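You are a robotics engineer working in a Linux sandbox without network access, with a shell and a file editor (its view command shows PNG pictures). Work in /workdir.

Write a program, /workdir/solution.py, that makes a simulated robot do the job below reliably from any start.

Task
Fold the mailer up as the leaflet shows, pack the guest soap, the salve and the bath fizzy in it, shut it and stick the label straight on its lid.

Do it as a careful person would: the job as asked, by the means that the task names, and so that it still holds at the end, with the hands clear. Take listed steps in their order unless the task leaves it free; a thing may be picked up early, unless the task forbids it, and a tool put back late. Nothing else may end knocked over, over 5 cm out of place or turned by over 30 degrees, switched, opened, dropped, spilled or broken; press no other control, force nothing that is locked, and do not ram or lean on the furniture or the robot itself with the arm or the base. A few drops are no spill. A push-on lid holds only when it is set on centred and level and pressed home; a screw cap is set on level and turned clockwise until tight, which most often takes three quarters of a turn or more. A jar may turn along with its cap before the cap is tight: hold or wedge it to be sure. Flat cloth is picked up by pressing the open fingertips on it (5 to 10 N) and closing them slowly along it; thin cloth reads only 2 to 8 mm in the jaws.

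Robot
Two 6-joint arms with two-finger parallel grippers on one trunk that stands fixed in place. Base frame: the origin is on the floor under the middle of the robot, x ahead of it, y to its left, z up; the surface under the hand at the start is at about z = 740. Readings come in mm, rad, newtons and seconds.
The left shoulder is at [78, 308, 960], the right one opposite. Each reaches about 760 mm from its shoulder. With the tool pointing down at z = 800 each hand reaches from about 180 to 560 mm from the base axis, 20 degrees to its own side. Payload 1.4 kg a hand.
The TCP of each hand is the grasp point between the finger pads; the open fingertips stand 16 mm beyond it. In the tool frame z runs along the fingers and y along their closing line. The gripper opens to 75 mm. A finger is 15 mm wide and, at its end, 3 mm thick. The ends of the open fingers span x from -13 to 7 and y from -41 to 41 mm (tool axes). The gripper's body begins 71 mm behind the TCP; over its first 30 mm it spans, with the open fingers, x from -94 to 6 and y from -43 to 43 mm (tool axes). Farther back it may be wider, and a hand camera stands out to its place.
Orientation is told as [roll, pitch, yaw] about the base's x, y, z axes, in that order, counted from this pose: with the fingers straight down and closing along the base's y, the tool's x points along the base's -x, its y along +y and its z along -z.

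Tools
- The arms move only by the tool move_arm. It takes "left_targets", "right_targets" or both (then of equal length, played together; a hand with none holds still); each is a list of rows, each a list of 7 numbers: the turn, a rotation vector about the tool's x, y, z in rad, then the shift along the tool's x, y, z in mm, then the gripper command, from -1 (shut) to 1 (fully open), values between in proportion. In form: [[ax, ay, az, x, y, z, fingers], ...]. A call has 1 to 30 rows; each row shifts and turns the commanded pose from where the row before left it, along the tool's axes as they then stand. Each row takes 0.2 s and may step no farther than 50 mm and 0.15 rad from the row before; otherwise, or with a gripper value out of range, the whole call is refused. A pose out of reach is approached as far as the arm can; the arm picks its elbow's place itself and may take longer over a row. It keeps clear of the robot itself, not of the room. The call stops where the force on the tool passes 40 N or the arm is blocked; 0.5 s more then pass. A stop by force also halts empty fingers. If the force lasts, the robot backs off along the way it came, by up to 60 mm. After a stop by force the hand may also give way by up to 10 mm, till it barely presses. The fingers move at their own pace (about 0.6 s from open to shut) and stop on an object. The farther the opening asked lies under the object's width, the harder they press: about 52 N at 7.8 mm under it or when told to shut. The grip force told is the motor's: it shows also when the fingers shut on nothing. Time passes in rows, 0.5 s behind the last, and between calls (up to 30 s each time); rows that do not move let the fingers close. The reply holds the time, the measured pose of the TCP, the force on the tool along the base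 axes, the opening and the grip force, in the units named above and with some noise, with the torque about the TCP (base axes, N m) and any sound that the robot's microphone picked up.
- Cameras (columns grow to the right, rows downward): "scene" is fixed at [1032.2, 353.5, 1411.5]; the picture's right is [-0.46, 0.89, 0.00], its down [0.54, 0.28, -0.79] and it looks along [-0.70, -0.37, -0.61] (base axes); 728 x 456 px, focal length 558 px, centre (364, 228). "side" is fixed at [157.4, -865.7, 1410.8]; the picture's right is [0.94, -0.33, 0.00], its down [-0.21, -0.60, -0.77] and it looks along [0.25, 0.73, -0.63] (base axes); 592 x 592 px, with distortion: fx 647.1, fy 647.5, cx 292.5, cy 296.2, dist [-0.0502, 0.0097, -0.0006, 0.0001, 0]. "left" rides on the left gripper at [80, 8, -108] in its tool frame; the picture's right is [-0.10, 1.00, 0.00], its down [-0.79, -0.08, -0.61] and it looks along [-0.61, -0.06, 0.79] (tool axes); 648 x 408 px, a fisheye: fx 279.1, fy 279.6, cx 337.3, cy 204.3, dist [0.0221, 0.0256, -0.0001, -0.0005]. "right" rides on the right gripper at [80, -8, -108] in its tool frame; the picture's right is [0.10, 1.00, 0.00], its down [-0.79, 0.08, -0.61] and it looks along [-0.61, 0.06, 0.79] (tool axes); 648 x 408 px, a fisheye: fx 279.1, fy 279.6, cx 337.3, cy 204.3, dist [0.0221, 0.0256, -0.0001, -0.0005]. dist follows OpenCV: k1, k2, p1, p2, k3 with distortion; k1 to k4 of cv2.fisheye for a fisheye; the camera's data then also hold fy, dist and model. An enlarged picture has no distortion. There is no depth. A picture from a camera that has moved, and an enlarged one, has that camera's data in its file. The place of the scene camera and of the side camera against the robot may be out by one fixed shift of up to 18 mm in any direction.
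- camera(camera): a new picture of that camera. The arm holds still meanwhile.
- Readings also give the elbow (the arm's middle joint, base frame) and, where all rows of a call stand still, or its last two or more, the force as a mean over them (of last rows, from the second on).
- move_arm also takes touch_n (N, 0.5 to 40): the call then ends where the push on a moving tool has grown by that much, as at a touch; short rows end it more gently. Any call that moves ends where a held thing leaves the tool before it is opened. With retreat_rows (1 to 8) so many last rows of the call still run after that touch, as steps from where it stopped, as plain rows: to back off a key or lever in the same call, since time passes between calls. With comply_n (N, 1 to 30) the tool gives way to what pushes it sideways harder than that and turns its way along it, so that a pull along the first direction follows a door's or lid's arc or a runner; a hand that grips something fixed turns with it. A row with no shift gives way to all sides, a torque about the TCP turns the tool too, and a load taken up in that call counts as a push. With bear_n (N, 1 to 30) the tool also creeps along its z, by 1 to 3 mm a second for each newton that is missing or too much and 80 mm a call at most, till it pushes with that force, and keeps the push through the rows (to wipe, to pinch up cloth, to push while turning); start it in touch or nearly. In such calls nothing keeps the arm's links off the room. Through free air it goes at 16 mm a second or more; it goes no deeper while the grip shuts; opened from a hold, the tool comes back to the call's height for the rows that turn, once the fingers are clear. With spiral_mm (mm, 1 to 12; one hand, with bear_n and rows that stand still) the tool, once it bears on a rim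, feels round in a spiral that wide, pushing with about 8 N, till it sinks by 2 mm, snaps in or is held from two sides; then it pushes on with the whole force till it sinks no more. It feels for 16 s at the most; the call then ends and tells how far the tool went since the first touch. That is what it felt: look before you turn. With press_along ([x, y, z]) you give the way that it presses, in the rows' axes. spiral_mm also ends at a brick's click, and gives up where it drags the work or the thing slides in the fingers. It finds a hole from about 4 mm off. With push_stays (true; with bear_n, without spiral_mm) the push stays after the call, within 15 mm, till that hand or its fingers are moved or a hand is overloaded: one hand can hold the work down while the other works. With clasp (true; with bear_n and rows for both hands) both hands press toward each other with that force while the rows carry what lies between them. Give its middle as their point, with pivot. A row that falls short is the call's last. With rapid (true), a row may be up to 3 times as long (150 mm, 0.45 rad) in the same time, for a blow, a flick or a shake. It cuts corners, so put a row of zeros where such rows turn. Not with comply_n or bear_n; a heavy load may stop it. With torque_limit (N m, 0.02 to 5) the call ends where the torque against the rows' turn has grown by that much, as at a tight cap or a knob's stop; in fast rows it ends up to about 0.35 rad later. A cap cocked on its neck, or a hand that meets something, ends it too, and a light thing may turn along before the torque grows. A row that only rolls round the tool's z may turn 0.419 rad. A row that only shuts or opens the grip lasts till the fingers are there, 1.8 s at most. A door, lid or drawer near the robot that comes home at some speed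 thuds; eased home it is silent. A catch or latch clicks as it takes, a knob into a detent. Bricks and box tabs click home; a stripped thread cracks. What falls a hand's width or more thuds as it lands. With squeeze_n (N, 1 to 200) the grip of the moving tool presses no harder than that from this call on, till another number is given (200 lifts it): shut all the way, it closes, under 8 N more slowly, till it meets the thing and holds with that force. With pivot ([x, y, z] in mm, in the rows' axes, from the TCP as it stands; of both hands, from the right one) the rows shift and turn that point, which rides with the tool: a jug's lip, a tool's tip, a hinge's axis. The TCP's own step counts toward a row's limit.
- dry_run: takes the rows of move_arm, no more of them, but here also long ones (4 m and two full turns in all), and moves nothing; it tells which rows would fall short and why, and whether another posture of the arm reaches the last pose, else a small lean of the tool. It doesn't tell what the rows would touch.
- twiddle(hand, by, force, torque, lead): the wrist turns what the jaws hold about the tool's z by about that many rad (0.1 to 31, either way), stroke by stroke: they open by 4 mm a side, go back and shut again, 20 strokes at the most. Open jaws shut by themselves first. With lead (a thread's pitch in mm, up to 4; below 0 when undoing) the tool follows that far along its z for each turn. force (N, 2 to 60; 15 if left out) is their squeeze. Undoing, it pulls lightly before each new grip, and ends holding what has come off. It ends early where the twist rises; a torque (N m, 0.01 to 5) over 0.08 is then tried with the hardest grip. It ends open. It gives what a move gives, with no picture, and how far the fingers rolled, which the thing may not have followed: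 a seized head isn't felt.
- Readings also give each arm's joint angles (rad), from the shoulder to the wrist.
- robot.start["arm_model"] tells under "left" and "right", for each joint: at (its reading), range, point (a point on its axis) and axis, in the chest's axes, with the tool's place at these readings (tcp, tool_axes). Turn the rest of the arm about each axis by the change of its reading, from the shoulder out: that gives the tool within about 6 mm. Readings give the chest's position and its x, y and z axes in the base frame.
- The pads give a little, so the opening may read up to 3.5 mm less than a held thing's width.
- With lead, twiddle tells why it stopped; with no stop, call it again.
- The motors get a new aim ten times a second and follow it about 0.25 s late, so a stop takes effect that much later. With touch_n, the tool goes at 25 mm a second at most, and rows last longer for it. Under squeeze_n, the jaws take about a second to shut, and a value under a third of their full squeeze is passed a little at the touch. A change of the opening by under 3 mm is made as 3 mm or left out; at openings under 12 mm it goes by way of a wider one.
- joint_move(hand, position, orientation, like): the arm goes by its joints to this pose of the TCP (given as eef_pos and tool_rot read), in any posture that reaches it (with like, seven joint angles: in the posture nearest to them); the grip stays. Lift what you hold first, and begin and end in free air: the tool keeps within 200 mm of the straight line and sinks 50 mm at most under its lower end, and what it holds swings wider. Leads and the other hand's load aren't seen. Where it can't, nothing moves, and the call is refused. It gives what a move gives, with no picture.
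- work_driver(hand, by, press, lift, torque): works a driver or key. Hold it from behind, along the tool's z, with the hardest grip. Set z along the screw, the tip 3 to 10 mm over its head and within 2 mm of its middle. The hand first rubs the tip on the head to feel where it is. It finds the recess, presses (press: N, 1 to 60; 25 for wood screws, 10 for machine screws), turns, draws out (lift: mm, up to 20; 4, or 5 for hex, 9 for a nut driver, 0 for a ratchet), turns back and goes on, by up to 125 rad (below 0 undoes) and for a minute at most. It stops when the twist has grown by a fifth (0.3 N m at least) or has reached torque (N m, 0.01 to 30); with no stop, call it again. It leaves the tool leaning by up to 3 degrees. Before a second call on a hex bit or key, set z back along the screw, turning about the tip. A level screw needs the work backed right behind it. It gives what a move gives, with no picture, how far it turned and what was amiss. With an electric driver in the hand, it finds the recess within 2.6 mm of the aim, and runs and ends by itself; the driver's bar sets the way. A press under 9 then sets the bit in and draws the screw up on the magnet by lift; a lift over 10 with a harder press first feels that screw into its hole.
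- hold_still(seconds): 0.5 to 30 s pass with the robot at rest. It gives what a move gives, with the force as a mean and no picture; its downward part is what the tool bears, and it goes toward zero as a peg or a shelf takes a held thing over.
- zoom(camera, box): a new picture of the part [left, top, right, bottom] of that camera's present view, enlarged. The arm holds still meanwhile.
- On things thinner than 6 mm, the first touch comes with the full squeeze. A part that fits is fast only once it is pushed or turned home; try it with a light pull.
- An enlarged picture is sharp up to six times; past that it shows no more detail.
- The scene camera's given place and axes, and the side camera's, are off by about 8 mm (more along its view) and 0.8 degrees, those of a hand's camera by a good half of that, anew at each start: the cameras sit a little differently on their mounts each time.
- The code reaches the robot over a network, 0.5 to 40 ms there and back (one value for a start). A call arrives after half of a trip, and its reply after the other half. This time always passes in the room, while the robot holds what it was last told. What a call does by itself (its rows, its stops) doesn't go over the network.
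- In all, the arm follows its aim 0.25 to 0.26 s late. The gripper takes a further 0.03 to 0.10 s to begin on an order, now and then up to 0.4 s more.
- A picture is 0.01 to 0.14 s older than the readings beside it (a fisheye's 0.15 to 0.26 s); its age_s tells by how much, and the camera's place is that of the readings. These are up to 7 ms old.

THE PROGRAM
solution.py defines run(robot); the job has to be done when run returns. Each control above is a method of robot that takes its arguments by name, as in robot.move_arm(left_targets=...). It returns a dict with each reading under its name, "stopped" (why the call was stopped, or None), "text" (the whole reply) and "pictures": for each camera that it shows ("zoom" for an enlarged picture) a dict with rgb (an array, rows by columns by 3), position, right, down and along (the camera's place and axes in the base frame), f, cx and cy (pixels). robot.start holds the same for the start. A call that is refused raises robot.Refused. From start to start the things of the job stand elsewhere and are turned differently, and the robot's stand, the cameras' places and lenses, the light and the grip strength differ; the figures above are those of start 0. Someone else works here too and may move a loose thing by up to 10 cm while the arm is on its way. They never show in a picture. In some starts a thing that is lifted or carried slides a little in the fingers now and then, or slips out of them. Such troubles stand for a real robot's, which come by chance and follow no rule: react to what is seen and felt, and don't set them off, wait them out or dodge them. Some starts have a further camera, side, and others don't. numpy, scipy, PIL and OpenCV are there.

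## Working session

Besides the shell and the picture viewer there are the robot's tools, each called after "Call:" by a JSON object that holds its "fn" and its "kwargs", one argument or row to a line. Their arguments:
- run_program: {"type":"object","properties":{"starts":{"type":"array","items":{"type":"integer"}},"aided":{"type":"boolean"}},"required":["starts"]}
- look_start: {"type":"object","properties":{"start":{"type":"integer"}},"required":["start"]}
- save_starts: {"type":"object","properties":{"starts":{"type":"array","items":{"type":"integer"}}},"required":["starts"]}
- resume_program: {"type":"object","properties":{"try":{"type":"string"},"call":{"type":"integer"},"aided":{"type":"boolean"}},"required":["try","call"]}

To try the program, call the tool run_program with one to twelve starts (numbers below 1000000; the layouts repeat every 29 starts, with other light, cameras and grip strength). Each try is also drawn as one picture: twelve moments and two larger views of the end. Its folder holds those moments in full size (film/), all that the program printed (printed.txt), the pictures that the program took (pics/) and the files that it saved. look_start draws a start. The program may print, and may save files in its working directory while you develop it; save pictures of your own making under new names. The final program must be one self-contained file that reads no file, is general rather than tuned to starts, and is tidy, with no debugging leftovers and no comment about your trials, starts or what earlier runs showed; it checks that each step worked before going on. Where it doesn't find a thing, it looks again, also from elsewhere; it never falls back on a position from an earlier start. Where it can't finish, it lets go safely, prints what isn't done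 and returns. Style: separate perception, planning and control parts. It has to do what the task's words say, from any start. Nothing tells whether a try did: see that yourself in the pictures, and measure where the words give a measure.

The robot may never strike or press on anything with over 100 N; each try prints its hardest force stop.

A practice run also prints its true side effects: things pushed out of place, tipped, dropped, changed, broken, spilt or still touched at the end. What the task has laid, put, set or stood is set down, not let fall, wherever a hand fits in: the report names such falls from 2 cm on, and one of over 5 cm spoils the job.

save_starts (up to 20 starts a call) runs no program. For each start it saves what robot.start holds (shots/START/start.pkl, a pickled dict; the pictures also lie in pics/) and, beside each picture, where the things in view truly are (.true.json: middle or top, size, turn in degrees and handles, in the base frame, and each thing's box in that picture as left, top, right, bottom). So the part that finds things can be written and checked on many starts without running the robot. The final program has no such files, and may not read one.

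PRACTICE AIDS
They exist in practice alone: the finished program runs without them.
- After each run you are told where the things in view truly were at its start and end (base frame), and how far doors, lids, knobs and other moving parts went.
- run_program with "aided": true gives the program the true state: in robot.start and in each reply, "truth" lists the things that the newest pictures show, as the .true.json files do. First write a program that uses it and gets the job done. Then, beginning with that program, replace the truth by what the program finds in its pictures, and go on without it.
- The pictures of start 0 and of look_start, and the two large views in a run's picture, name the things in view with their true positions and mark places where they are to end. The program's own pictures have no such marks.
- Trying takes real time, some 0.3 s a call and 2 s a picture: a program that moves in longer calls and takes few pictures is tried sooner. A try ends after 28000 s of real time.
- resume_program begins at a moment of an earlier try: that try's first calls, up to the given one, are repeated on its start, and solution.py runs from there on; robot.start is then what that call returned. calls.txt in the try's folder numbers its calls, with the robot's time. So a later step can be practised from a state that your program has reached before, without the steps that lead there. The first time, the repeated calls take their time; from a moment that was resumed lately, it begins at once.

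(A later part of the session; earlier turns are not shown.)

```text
truly, at the start (base frame, mm): mailer middle [247.0, -178.0, 741.0], turned -87.0 degrees; guest soap middle [479.0, 245.0, 757.0], turned -64.0 degrees; mailer inside top [251.0, -178.0, 743.0], turned -87.0 degrees; salve middle [402.0, 248.0, 756.0], turned -72.0 degrees; bath fizzy middle [384.0, 169.0, 756.0], turned 113.0 degrees; label middle [373.0, -533.0, 815.0], turned -105.0 degrees; mailer back wall middle [332.0, -174.0, 741.0], turned to -0.0 degrees (shut 90.0, open 0.0); mailer right back ear middle [336.0, -294.0, 741.0], turned to 0.0 degrees (shut 90.0, open 0.0); mailer right outer wall middle [253.0, -306.0, 741.0], turned to -0.0 degrees (shut 90.0, open 0.0); mailer right lid wing middle [422.0, -278.0, 741.0], turned to 0.0 degrees (shut 90.0, open 0.0); mailer lid middle [416.0, -170.0, 741.0], turned to -0.0 degrees (shut 90.0, open 0.0); mailer left inner wall middle [237.0, 13.0, 741.0], turned to 0.0 degrees (shut 90.0, open 0.0); mailer right wall top middle [254.0, -338.0, 741.0], turned to 0.0 degrees (shut 90.0, open 0.0); mailer left wall top middle [239.0, -19.0, 741.0], turned to 0.0 degrees (shut 90.0, open 0.0); mailer left back ear middle [325.0, -54.0, 741.0], turned to 0.0 degrees (shut 90.0, open 0.0); mailer right inner wall middle [256.0, -370.0, 741.0], turned to 0.0 degrees (shut 90.0, open 0.0)
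truly, at the end (base frame, mm): mailer middle [373.0, -18.0, 741.0], turned -93.0 degrees; guest soap middle [378.0, -19.0, 755.0], turned -4.0 degrees; mailer inside top [377.0, -18.0, 743.0], turned -93.0 degrees; salve middle [387.0, 36.0, 754.0], turned -51.0 degrees; bath fizzy middle [379.0, -76.0, 754.0], turned 141.0 degrees; label middle [373.0, -533.0, 815.0], turned -105.0 degrees; mailer right lid wing middle [367.0, -105.0, 820.0], turned to 90.6 degrees (shut 90.0, open 0.0); mailer right wall top middle [367.0, -113.0, 800.0], turned to 81.4 degrees (shut 90.0, open 0.0); gift order tray middle [429.0, 224.0, 747.0], turned -67.0 degrees; mailer right outer wall middle [367.0, -117.0, 771.0], turned to 89.6 degrees (shut 90.0, open 0.0); mailer right inner wall middle [368.0, -109.0, 772.0], turned to 97.8 degrees (shut 90.0, open 0.0); body lotion bottle middle [267.0, 564.0, 842.0], turned 1.0 degrees; body wash bottle middle [268.0, 568.0, 1155.0], turned -3.0 degrees; mailer left lid wing middle [378.0, 69.0, 820.0], turned to 88.7 degrees (shut 90.0, open 0.0); body lotion bottle middle [384.0, 561.0, 842.0], turned -2.0 degrees; mailer left wall top middle [379.0, 77.0, 800.0], turned to 80.3 degrees (shut 90.0, open 0.0)
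truly, parts that move: mailer back wall turns from 90 (shut) to 0 (open) degrees: -0 at the start, -0 to 91.3 on the way, 91.2 at the end; mailer right back ear turns from 90 (shut) to 0 (open) degrees: 0 at the start, 0 to 138.8 on the way, 89.5 at the end; mailer right outer wall turns from 90 (shut) to 0 (open) degrees: -0 at the start, -7.1 to 90.4 on the way, 89.6 at the end; mailer right lid wing turns from 90 (shut) to 0 (open) degrees: 0 at the start, -14 to 158.2 on the way, 90.6 at the end; mailer lid turns from 90 (shut) to 0 (open) degrees: -0 at the start, -1.7 to 81.7 on the way, 47.8 at the end; mailer left inner wall turns from 90 (shut) to 0 (open) degrees: 0 at the start, -0.9 to 109.3 on the way, 98.9 at the end; mailer right wall top turns from 90 (shut) to 0 (open) degrees: 0 at the start, -2.2 to 98.7 on the way, 81.4 at the end; mailer left wall top turns from 90 (shut) to 0 (open) degrees: 0 at the start, -1.4 to 99.2 on the way, 80.3 at the end

start 27: the program ran to its end; ended at 949 s after 629 calls; force stops 0; side effects: none; picture: runs/112_start27/film.png
truly, at the start (base frame, mm): mailer middle [368.0, -212.0, 741.0], turned -87.0 degrees; guest soap middle [357.0, 272.0, 757.0], turned 20.0 degrees; mailer inside top [372.0, -212.0, 743.0], turned -87.0 degrees; salve middle [346.0, 196.0, 756.0], turned 12.0 degrees; bath fizzy middle [422.0, 169.0, 756.0], turned -163.0 degrees; label middle [473.0, -470.0, 815.0], turned -103.0 degrees; mailer front wall middle [283.0, -217.0, 741.0], turned to 0.0 degrees (shut 90.0, open 0.0); mailer left front ear middle [278.0, -97.0, 741.0], turned to -0.0 degrees (shut 90.0, open 0.0); mailer left outer wall middle [361.0, -85.0, 741.0], turned to -0.0 degrees (shut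 90.0, open 0.0); mailer left wall top middle [360.0, -52.0, 741.0], turned to 0.0 degrees (shut 90.0, open 0.0); mailer left inner wall middle [358.0, -21.0, 741.0], turned to 0.0 degrees (shut 90.0, open 0.0); mailer back wall middle [454.0, -207.0, 741.0], turned to -0.0 degrees (shut 90.0, open 0.0); mailer left back ear middle [446.0, -88.0, 741.0], turned to 0.0 degrees (shut 90.0, open 0.0); mailer right front ear middle [291.0, -336.0, 741.0], turned to -0.0 degrees (shut 90.0, open 0.0); mailer right outer wall middle [375.0, -339.0, 741.0], turned to -0.0 degrees (shut 90.0, open 0.0); gift order tray middle [373.0, 219.0, 747.0], turned 17.0 degrees
truly, at the end (base frame, mm): mailer middle [390.0, -22.0, 741.0], turned -89.0 degrees; label middle [389.0, -45.0, 799.0], turned -87.0 degrees; gift order tray middle [372.0, 224.0, 747.0], turned 16.0 degrees; mailer right wall top middle [392.0, -117.0, 800.0], turned to 82.9 degrees (shut 90.0, open 0.0); mailer right outer wall middle [392.0, -121.0, 771.0], turned to 89.6 degrees (shut 90.0, open 0.0); mailer right inner wall middle [392.0, -114.0, 772.0], turned to 96.3 degrees (shut 90.0, open 0.0); mailer right lid wing middle [392.0, -108.0, 776.0], turned to 91.9 degrees (shut 90.0, open 0.0); body lotion bottle middle [317.0, 564.0, 842.0], turned 1.0 degrees; body wash bottle middle [318.0, 568.0, 1155.0], turned -3.0 degrees; mailer left wall top middle [387.0, 73.0, 800.0], turned to 80.7 degrees (shut 90.0, open 0.0); body lotion bottle middle [199.0, 566.0, 842.0], turned 0.0 degrees; body wash bottle middle [199.0, 567.0, 1155.0], turned 3.0 degrees; body lotion bottle middle [434.0, 561.0, 842.0], turned -2.0 degrees; mailer left outer wall middle [387.0, 76.0, 771.0], turned to 89.6 degrees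 (shut 90.0, open 0.0); mailer left inner wall middle [387.0, 69.0, 772.0], turned to 98.5 degrees (shut 90.0, open 0.0); mailer left lid wing middle [388.0, 65.0, 776.0], turned to 89.0 degrees (shut 90.0, open 0.0)
truly, parts that move: mailer front wall turns from 90 (shut) to 0 (open) degrees: 0 at the start, 0 to 97.7 on the way, 89.1 at the end; mailer left front ear turns from 90 (shut) to 0 (open) degrees: -0 at the start, -0 to 141.7 on the way, 89.5 at the end; mailer left outer wall turns from 90 (shut) to 0 (open) degrees: -0 at the start, -8.2 to 90.4 on the way, 89.6 at the end; mailer left wall top turns from 90 (shut) to 0 (open) degrees: 0 at the start, -1.9 to 99.2 on the way, 80.7 at the end; mailer left inner wall turns from 90 (shut) to 0 (open) degrees: 0 at the start, -1.3 to 110 on the way, 98.5 at the end; mailer back wall turns from 90 (shut) to 0 (open) degrees: -0 at the start, -0 to 91.5 on the way, 91.3 at the end; mailer left back ear turns from 90 (shut) to 0 (open) degrees: 0 at the start, 0 to 134.7 on the way, 89.5 at the end; mailer right front ear turns from 90 (shut) to 0 (open) degrees: -0 at the start, -0 to 159.7 on the way, 89.5 at the end

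start 28: the program ran to its end; ended at 526 s after 357 calls; force stops 0; side effects: none; picture: runs/112_start28/film.png
truly, at the start (base frame, mm): mailer middle [275.0, -7.0, 741.0], turned -92.0 degrees; guest soap middle [546.0, 341.0, 757.0], turned -68.0 degrees; mailer inside top [279.0, -8.0, 743.0], turned -92.0 degrees; salve middle [469.0, 350.0, 756.0], turned -76.0 degrees; bath fizzy middle [446.0, 272.0, 756.0], turned 109.0 degrees; label middle [443.0, -452.0, 815.0], turned -93.0 degrees; mailer left wall top middle [282.0, 152.0, 741.0], turned to 0.0 degrees (shut 90.0, open 0.0); mailer left inner wall middle [283.0, 184.0, 741.0], turned to 0.0 degrees (shut 90.0, open 0.0); mailer left outer wall middle [281.0, 120.0, 741.0], turned to -0.0 degrees (shut 90.0, open 0.0); mailer right back ear middle [354.0, -131.0, 741.0], turned to 0.0 degrees (shut 90.0, open 0.0); mailer right outer wall middle [270.0, -135.0, 741.0], turned to -0.0 degrees (shut 90.0, open 0.0); mailer right wall top middle [268.0, -167.0, 741.0], turned to 0.0 degrees (shut 90.0, open 0.0); mailer left back ear middle [365.0, 109.0, 741.0], turned to 0.0 degrees (shut 90.0, open 0.0); mailer back wall middle [361.0, -11.0, 741.0], turned to -0.0 degrees (shut 90.0, open 0.0); mailer left front ear middle [196.0, 116.0, 741.0], turned to -0.0 degrees (shut 90.0, open 0.0); mailer right inner wall middle [267.0, -199.0, 741.0], turned to 0.0 degrees (shut 90.0, open 0.0)
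truly, at the end (base frame, mm): mailer middle [374.0, -33.0, 741.0], turned -93.0 degrees; guest soap middle [546.0, 341.0, 757.0], turned -68.0 degrees; mailer inside top [378.0, -34.0, 743.0], turned -93.0 degrees; salve middle [469.0, 350.0, 756.0], turned -76.0 degrees; bath fizzy middle [446.0, 272.0, 756.0], turned 109.0 degrees; label middle [443.0, -452.0, 815.0], turned -93.0 degrees; mailer right lid wing middle [426.0, -144.0, 855.0], turned to 1.1 degrees (shut 90.0, open 0.0); mailer right wall top middle [369.0, -128.0, 800.0], turned to 80.2 degrees (shut 90.0, open 0.0); mailer right front ear middle [337.0, -127.0, 770.0], turned to 89.5 degrees (shut 90.0, open 0.0); mailer right outer wall middle [369.0, -132.0, 771.0], turned to 89.6 degrees (shut 90.0, open 0.0); mailer right inner wall middle [369.0, -125.0, 772.0], turned to 99.0 degrees (shut 90.0, open 0.0); mailer right back ear middle [401.0, -130.0, 770.0], turned to 89.5 degrees (shut 90.0, open 0.0); mailer left lid wing middle [438.0, 72.0, 855.0], turned to 0.0 degrees (shut 90.0, open 0.0); mailer tuck flap middle [434.0, -36.0, 935.0], turned to 0.0 degrees (shut 90.0, open 0.0); gift order tray middle [494.0, 323.0, 747.0], turned -71.0 degrees; label feeder middle [481.0, -454.0, 777.0], turned -93.0 degrees
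truly, parts that move: mailer left wall top turns from 90 (shut) to 0 (open) degrees: 0 at the start, -1.5 to 99.2 on the way, 80.1 at the end; mailer left inner wall turns from 90 (shut) to 0 (open) degrees: 0 at the start, -1 to 105.2 on the way, 99.1 at the end; mailer left outer wall turns from 90 (shut) to 0 (open) degrees: -0 at the start, -5 to 90.4 on the way, 89.6 at the end; mailer right back ear turns from 90 (shut) to 0 (open) degrees: 0 at the start, 0 to 132 on the way, 89.5 at the end; mailer right outer wall turns from 90 (shut) to 0 (open) degrees: -0 at the start, -5 to 90.4 on the way, 89.6 at the end; mailer right wall top turns from 90 (shut) to 0 (open) degrees: 0 at the start, -1.7 to 95.9 on the way, 80.2 at the end; mailer left back ear turns from 90 (shut) to 0 (open) degrees: 0 at the start, 0 to 133.5 on the way, 89.6 at the end; mailer back wall turns from 90 (shut) to 0 (open) degrees: -0 at the start, -0 to 90 on the way, 86.4 at the end

start 126: the program ran to its end; ended at 1202 s after 789 calls; force stops 0; side effects: none; picture: runs/112_start126/film.png
truly, at the start (base frame, mm): mailer middle [268.0, -75.0, 741.0], turned -61.0 degrees; guest soap middle [346.0, 281.0, 757.0], turned 123.0 degrees; mailer inside top [271.0, -73.0, 743.0], turned -61.0 degrees; salve middle [423.0, 288.0, 756.0], turned 115.0 degrees; bath fizzy middle [430.0, 369.0, 756.0], turned -60.0 degrees; label middle [373.0, -353.0, 815.0], turned -110.0 degrees; mailer left lid wing middle [365.0, 102.0, 741.0], turned to 0.0 degrees (shut 90.0, open 0.0); mailer left back ear middle [284.0, 70.0, 741.0], turned to 0.0 degrees (shut 90.0, open 0.0); gift order tray middle [393.0, 309.0, 747.0], turned 120.0 degrees; label feeder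 middle [409.0, -366.0, 777.0], turned -110.0 degrees; mailer lid middle [416.0, 7.0, 741.0], turned to -0.0 degrees (shut 90.0, open 0.0); mailer tuck flap middle [486.0, 45.0, 741.0], turned to -0.0 degrees (shut 90.0, open 0.0); mailer left inner wall middle [175.0, 93.0, 741.0], turned to 0.0 degrees (shut 90.0, open 0.0); mailer left wall top middle [191.0, 65.0, 741.0], turned to 0.0 degrees (shut 90.0, open 0.0); mailer left outer wall middle [206.0, 36.0, 741.0], turned to -0.0 degrees (shut 90.0, open 0.0); mailer back wall middle [343.0, -34.0, 741.0], turned to -0.0 degrees (shut 90.0, open 0.0)
truly, at the end (base frame, mm): mailer middle [385.0, -8.0, 741.0], turned -88.0 degrees; label middle [389.0, -30.0, 799.0], turned -87.0 degrees; label feeder middle [409.0, -366.0, 777.0], turned -110.0 degrees; gift order tray middle [393.0, 309.0, 747.0], turned 120.0 degrees; mailer right wall top middle [389.0, -103.0, 800.0], turned to 82.0 degrees (shut 90.0, open 0.0); mailer right front ear middle [357.0, -104.0, 770.0], turned to 89.5 degrees (shut 90.0, open 0.0); mailer left wall top middle [381.0, 87.0, 800.0], turned to 80.7 degrees (shut 90.0, open 0.0); mailer right outer wall middle [389.0, -106.0, 771.0], turned to 89.6 degrees (shut 90.0, open 0.0); mailer right inner wall middle [389.0, -99.0, 772.0], turned to 97.2 degrees (shut 90.0, open 0.0); mailer right lid wing middle [389.0, -95.0, 776.0], turned to 89.0 degrees (shut 90.0, open 0.0); mailer left front ear middle [349.0, 86.0, 770.0], turned to 89.5 degrees (shut 90.0, open 0.0); mailer left outer wall middle [380.0, 90.0, 771.0], turned to 89.6 degrees (shut 90.0, open 0.0); mailer left inner wall middle [381.0, 83.0, 772.0], turned to 98.5 degrees (shut 90.0, open 0.0); mailer left lid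 wing middle [381.0, 79.0, 776.0], turned to 89.0 degrees (shut 90.0, open 0.0); mailer lid middle [385.0, -8.0, 797.0], turned to 91.1 degrees (shut 90.0, open 0.0); mailer front wall middle [328.0, -10.0, 770.0], turned to 89.1 degrees (shut 90.0, open 0.0)
truly, parts that move: mailer left lid wing turns from 90 (shut) to 0 (open) degrees: 0 at the start, 0 to 161.3 on the way, 89 at the end; mailer left back ear turns from 90 (shut) to 0 (open) degrees: 0 at the start, -0.6 to 131.1 on the way, 89.5 at the end; mailer lid turns from 90 (shut) to 0 (open) degrees: -0 at the start, -1.3 to 91.1 on the way, 91.1 at the end; mailer tuck flap turns from 90 (shut) to 0 (open) degrees: -0 at the start, -0.3 to 143 on the way, 88.5 at the end; mailer left inner wall turns from 90 (shut) to 0 (open) degrees: 0 at the start, -1.5 to 110.1 on the way, 98.5 at the end; mailer left wall top turns from 90 (shut) to 0 (open) degrees: 0 at the start, -2.1 to 99.2 on the way, 80.7 at the end; mailer left outer wall turns from 90 (shut) to 0 (open) degrees: -0 at the start, -6.9 to 90.4 on the way, 89.6 at the end; mailer back wall turns from 90 (shut) to 0 (open) degrees: -0 at the start, -0 to 91.3 on the way, 91.3 at the end

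start 131: the program ran to its end; ended at 1181 s after 789 calls; force stops 0; side effects: none; picture: runs/112_start131/film.png
truly, at the start (base frame, mm): mailer middle [287.0, -198.0, 741.0], turned -57.0 degrees; guest soap middle [476.0, 254.0, 757.0], turned 7.0 degrees; mailer inside top [291.0, -196.0, 743.0], turned -57.0 degrees; salve middle [449.0, 182.0, 756.0], turned -1.0 degrees; bath fizzy middle [518.0, 140.0, 756.0], turned -176.0 degrees; label middle [448.0, -500.0, 815.0], turned -82.0 degrees; body lotion bottle middle [267.0, 564.0, 842.0], turned 1.0 degrees; body lotion bottle middle [384.0, 561.0, 842.0], turned -2.0 degrees; mailer right outer wall middle [358.0, -304.0, 741.0], turned to -0.0 degrees (shut 90.0, open 0.0); mailer right back ear middle [424.0, -252.0, 741.0], turned to 0.0 degrees (shut 90.0, open 0.0); mailer right wall top middle [375.0, -331.0, 741.0], turned to 0.0 degrees (shut 90.0, open 0.0); body lotion bottle middle [327.0, 606.0, 842.0], turned 4.0 degrees; body lotion bottle middle [149.0, 566.0, 842.0], turned 0.0 degrees; body lotion bottle middle [210.0, 606.0, 842.0], turned 7.0 degrees; mailer back wall middle [359.0, -151.0, 741.0], turned to -0.0 degrees (shut 90.0, open 0.0); mailer right inner wall middle [393.0, -358.0, 741.0], turned to 0.0 degrees (shut 90.0, open 0.0)
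truly, at the end (base frame, mm): mailer middle [381.0, -41.0, 741.0], turned -90.0 degrees; guest soap middle [384.0, -39.0, 755.0], turned 1.0 degrees; mailer inside top [385.0, -41.0, 743.0], turned -90.0 degrees; salve middle [384.0, 12.0, 754.0], turned -67.0 degrees; bath fizzy middle [387.0, -93.0, 754.0], turned -167.0 degrees; label middle [448.0, -500.0, 815.0], turned -82.0 degrees; mailer right lid wing middle [405.0, -128.0, 849.0], turned to 91.0 degrees (shut 90.0, open 0.0); mailer right wall top middle [381.0, -136.0, 800.0], turned to 81.1 degrees (shut 90.0, open 0.0); mailer right outer wall middle [381.0, -140.0, 771.0], turned to 89.6 degrees (shut 90.0, open 0.0); mailer right inner wall middle [381.0, -132.0, 772.0], turned to 98.1 degrees (shut 90.0, open 0.0); mailer tuck flap middle [387.0, -41.0, 906.0], turned to 78.8 degrees (shut 90.0, open 0.0); body lotion bottle middle [267.0, 564.0, 842.0], turned 1.0 degrees; gift order tray middle [471.0, 216.0, 747.0], turned -4.0 degrees; body wash bottle middle [268.0, 568.0, 1155.0], turned -3.0 degrees; mailer left lid wing middle [404.0, 46.0, 849.0], turned to 91.4 degrees (shut 90.0, open 0.0); body lotion bottle middle [384.0, 561.0, 842.0], turned -2.0 degrees
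truly, parts that move: mailer right outer wall turns from 90 (shut) to 0 (open) degrees: -0 at the start, -10.5 to 90.5 on the way, 89.6 at the end; mailer right back ear turns from 90 (shut) to 0 (open) degrees: 0 at the start, 0 to 136.4 on the way, 89.5 at the end; mailer right wall top turns from 90 (shut) to 0 (open) degrees: 0 at the start, -2.1 to 98.4 on the way, 81.1 at the end; mailer back wall turns from 90 (shut) to 0 (open) degrees: -0 at the start, -0 to 91.3 on the way, 89.7 at the end; mailer right inner wall turns from 90 (shut) to 0 (open) degrees: 0 at the start, -1.2 to 110 on the way, 98.1 at the end; mailer right front ear turns from 90 (shut) to 0 (open) degrees: -0 at the start, -0 to 162.8 on the way, 89.5 at the end; mailer front wall turns from 90 (shut) to 0 (open) degrees: 0 at the start, 0 to 97.9 on the way, 89.5 at the end; mailer left front ear turns from 90 (shut) to 0 (open) degrees: -0 at the start, -0 to 142.3 on the way, 89.5 at the end

start 148: the program ran to its end; ended at 1176 s after 811 calls; force stops 0; side effects: none; picture: runs/112_start148/film.png
truly, at the start (base frame, mm): mailer middle [417.0, -44.0, 741.0], turned -102.0 degrees; guest soap middle [525.0, 282.0, 757.0], turned 115.0 degrees; mailer inside top [420.0, -45.0, 743.0], turned -102.0 degrees; salve middle [602.0, 278.0, 756.0], turned 107.0 degrees; bath fizzy middle [620.0, 357.0, 756.0], turned -68.0 degrees; label middle [502.0, -438.0, 815.0], turned -72.0 degrees; body wash bottle middle [249.0, 668.0, 1155.0], turned 3.0 degrees; body wash bottle middle [133.0, 669.0, 1155.0], turned 0.0 degrees; body wash bottle middle [368.0, 668.0, 1155.0], turned -3.0 degrees; body wash bottle middle [308.0, 713.0, 1155.0], turned -1.0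 degrees; body lotion bottle middle [249.0, 666.0, 842.0], turned 0.0 degrees; body lotion bottle middle [132.0, 661.0, 842.0], turned 1.0 degrees; body lotion bottle middle [367.0, 664.0, 842.0], turned 1.0 degrees; body lotion bottle middle [309.0, 706.0, 842.0], turned 7.0 degrees; mailer right inner wall middle [378.0, -232.0, 741.0], turned to 0.0 degrees (shut 90.0, open 0.0); body wash bottle middle [426.0, 713.0, 1155.0], turned 7.0 degrees
truly, at the end (base frame, mm): mailer middle [381.0, -12.0, 741.0], turned -91.0 degrees; guest soap middle [386.0, -11.0, 755.0], turned 180.0 degrees; mailer inside top [385.0, -12.0, 743.0], turned -91.0 degrees; salve middle [388.0, 46.0, 754.0], turned 46.0 degrees; bath fizzy middle [385.0, -61.0, 754.0], turned -158.0 degrees; label middle [502.0, -438.0, 815.0], turned -72.0 degrees; mailer right lid wing middle [402.0, -99.0, 849.0], turned to 89.9 degrees (shut 90.0, open 0.0); mailer right wall top middle [379.0, -107.0, 800.0], turned to 82.3 degrees (shut 90.0, open 0.0); mailer left lid wing middle [406.0, 74.0, 849.0], turned to 91.2 degrees (shut 90.0, open 0.0); mailer right front ear middle [347.0, -106.0, 769.0], turned to 89.5 degrees (shut 90.0, open 0.0); mailer right outer wall middle [379.0, -110.0, 771.0], turned to 89.6 degrees (shut 90.0, open 0.0); mailer right inner wall middle [379.0, -103.0, 772.0], turned to 97.0 degrees (shut 90.0, open 0.0); mailer left wall top middle [383.0, 83.0, 800.0], turned to 80.3 degrees (shut 90.0, open 0.0); mailer right back ear middle [411.0, -107.0, 769.0], turned to 89.5 degrees (shut 90.0, open 0.0); mailer left front ear middle [351.0, 84.0, 769.0], turned to 89.5 degrees (shut 90.0, open 0.0); mailer tuck flap middle [387.0, -12.0, 904.0], turned to 81.0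 degrees (shut 90.0, open 0.0)
truly, parts that move: mailer right inner wall turns from 90 (shut) to 0 (open) degrees: 0 at the start, -0.7 to 110 on the way, 97 at the end; mailer right wall top turns from 90 (shut) to 0 (open) degrees: 0 at the start, -1.4 to 98.9 on the way, 82.3 at the end; mailer right front ear turns from 90 (shut) to 0 (open) degrees: -0 at the start, -0 to 154.3 on the way, 89.5 at the end; mailer right outer wall turns from 90 (shut) to 0 (open) degrees: -0 at the start, -6.3 to 90.4 on the way, 89.6 at the end; mailer right back ear turns from 90 (shut) to 0 (open) degrees: 0 at the start, -0.1 to 137.8 on the way, 89.5 at the end; mailer left front ear turns from 90 (shut) to 0 (open) degrees: -0 at the start, -0 to 142.7 on the way, 89.5 at the end; mailer left inner wall turns from 90 (shut) to 0 (open) degrees: 0 at the start, -1.2 to 110.5 on the way, 98.9 at the end; mailer left wall top turns from 90 (shut) to 0 (open) degrees: 0 at the start, -1.8 to 99 on the way, 80.3 at the end
```

```bash
cd /workdir && ./sum.sh 112
```

```text
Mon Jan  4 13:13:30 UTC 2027
126 MISHAP roll_tuck_in a flap is in the tuck's way
126 !![673] the left forearm leant on something, up to 6 N
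131 MISHAP roll_tuck_in an arm was held up (out of reach)
131 MISHAP roll_tuck_in an arm was held up (out of reach)
131 FAILED shut the lid an arm was held up (out of reach)
131 !![556] left hand out of reach (row 19: joint 4 at its end (1 is at the shoulder); short by 9.0 mm and 0.017 rad)
131 !![715] stopped in row 19 (left hand): the arm was blocked (arm near the other arm); the commanded pose is now the measured on
131 !![718] right hand out of reach (row 2: the arm would meet the other arm; short by 9.0 mm and 0.052 rad)
131 !![725] right hand out of reach (row 1: the arm would meet the other arm; short by 6.0 mm and 0.017 rad)
148 MISHAP roll_tuck_in an arm's way is blocked
148 MISHAP roll_tuck_in a flap is in the tuck's way
148 FAILED shut the lid a flap is in the tuck's way
148 !![698] left hand out of reach (row 4: the arm would meet the robot's body; short by 13.0 mm and 0.087 rad)
148 !! refused joint_move it found no way there; nothing moved
148 !![699] left hand out of reach (row 1: the arm would meet the robot's body; short by 15.0 mm and 0.087 rad)
148 !! refused joint_move it found no way there; nothing moved
21 MISHAP fold_right_side the front and back walls aren't held up
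25 MISHAP fold_right_ears an arm was held up (out of reach)
25 MISHAP fold_right_ears an arm was held up (out of reach)
25 MISHAP fold_right_ears an arm was held up (out of reach)
25 FAILED fold its ears and right side an arm was held up (out of reach)
25 !![220] left hand out of reach (row 7: the arm would meet the robot's body; short by 11.0 mm and 0.035 rad)
25 !![283] right hand out of reach (row 7: the arm would meet the robot's body; short by 3.0 mm and 0.0 rad)
25 !![285] right hand out of reach (row 1: the arm would meet the robot's body; short by 15.0 mm and 0.0 rad)
25 !![287] right hand out of reach (row 1: the arm would meet the robot's body; short by 24.0 mm and 0.0 rad)
26 MISHAP press_lid_home the tuck has sprung out of the box
26 MISHAP press_lid_home the tuck has sprung out of the box
26 MISHAP press_lid_home the tuck has sprung out of the box
26 FAILED press the lid home the tuck has sprung out of the box
28 MISHAP pack an arm has no room for its work
28 MISHAP pack an arm has no room for its work
28 MISHAP pack an arm has no room for its work
28 FAILED pack the goods an arm has no room for its work
126 [22.1  3.2  1. ]  20 [22.8  4.2  1. ]  21 [17.3 -0.3 -0. ]  22 [21.  -0.4  0. ]  23 [21.  -2.6  1. ]  24 [21.1  0.5 -0. ]  27 [23.  -1.4  2. ]  
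```

```bash
cd /workdir && ls && cat lg.sh sum.sh && wc -l src/*.py
```

```text
build.py
des.py
exp
last.sh
lg.sh
lib.py
mont.py
pics
py
rect.py
rep.py
runs
s.sh
shots
sim.py
solution.py
src
start0
sum.sh
summ.py
tmp
vw.py
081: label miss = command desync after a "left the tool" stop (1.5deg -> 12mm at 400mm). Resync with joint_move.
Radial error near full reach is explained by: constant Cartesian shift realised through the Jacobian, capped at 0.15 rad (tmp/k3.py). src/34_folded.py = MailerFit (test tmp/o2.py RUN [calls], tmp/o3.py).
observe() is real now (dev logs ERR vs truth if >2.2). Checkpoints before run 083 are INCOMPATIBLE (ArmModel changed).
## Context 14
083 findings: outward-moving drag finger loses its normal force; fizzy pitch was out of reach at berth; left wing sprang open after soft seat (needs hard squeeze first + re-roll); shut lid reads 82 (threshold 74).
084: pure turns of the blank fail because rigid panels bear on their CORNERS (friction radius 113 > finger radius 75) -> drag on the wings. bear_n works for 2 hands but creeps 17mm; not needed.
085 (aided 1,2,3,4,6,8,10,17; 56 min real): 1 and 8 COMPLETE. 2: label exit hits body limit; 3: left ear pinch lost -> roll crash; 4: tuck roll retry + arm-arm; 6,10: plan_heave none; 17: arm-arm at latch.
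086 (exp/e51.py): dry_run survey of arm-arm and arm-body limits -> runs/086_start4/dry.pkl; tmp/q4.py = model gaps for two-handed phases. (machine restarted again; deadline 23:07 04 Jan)
#!/bin/bash
# lg.sh run start [from] [to]
A=1; [ -n "$3" ] && A="/= $3/"
sed -n "$A,/= ${4:-zzz}/p" /workdir/runs/$1_start$2/log.txt | grep -av 'pinned\|moved -\?[01],-\?[01],-\?0   ' | sed 's/-0\b\([^.]\)/0\1/g; s/| off -\?[01],-\?[01],0 z[01] tilt0//; s/ z[01] tilt0//; s/ 0\.[0-9]s$//; s/|  |/|/; s/ t[0-9]\+ / /; s/the commanded pose is now.*//; s/|\s*$//' | cut -c1-150
#!/bin/bash
# sum.sh RUN : outcome, warnings (4 per start at most) and label place of each start
cd /workdir; date; for d in runs/$1_start*; do grep -a "FAILED\|MISHAP" $d/log.txt | grep -av INJECTED | sed "s#^#${d:14} #" | cut -c1-120; grep -a '!!\|  route' $d/log.txt | grep -av "heard: click\|held thing left" | head -4 | sed "s#^ *#${d:14} #; s/, approached as far as the arm can: row [0-9]*//; s/the force on the tool passed its limit at//; s/(the readings.*//" | cut -c1-130; done; ./py tmp/p4.py $1 | cut -d"[" -f1,2 | cut -c10- | tr '\n' ' '
   109 src/00_head.py
    74 src/10_mailer.py
   176 src/20_arm.py
   220 src/30_view.py
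   132 src/32_things.py
   120 src/34_folded.py
    81 src/40_plan.py
   148 src/42_room.py
   384 src/45_folds.py
    55 src/46_goods.py
    76 src/47_pack.py
    73 src/48_places.py
   144 src/50_control.py
   193 src/55_worker.py
   598 src/60_job.py
  2583 total
```

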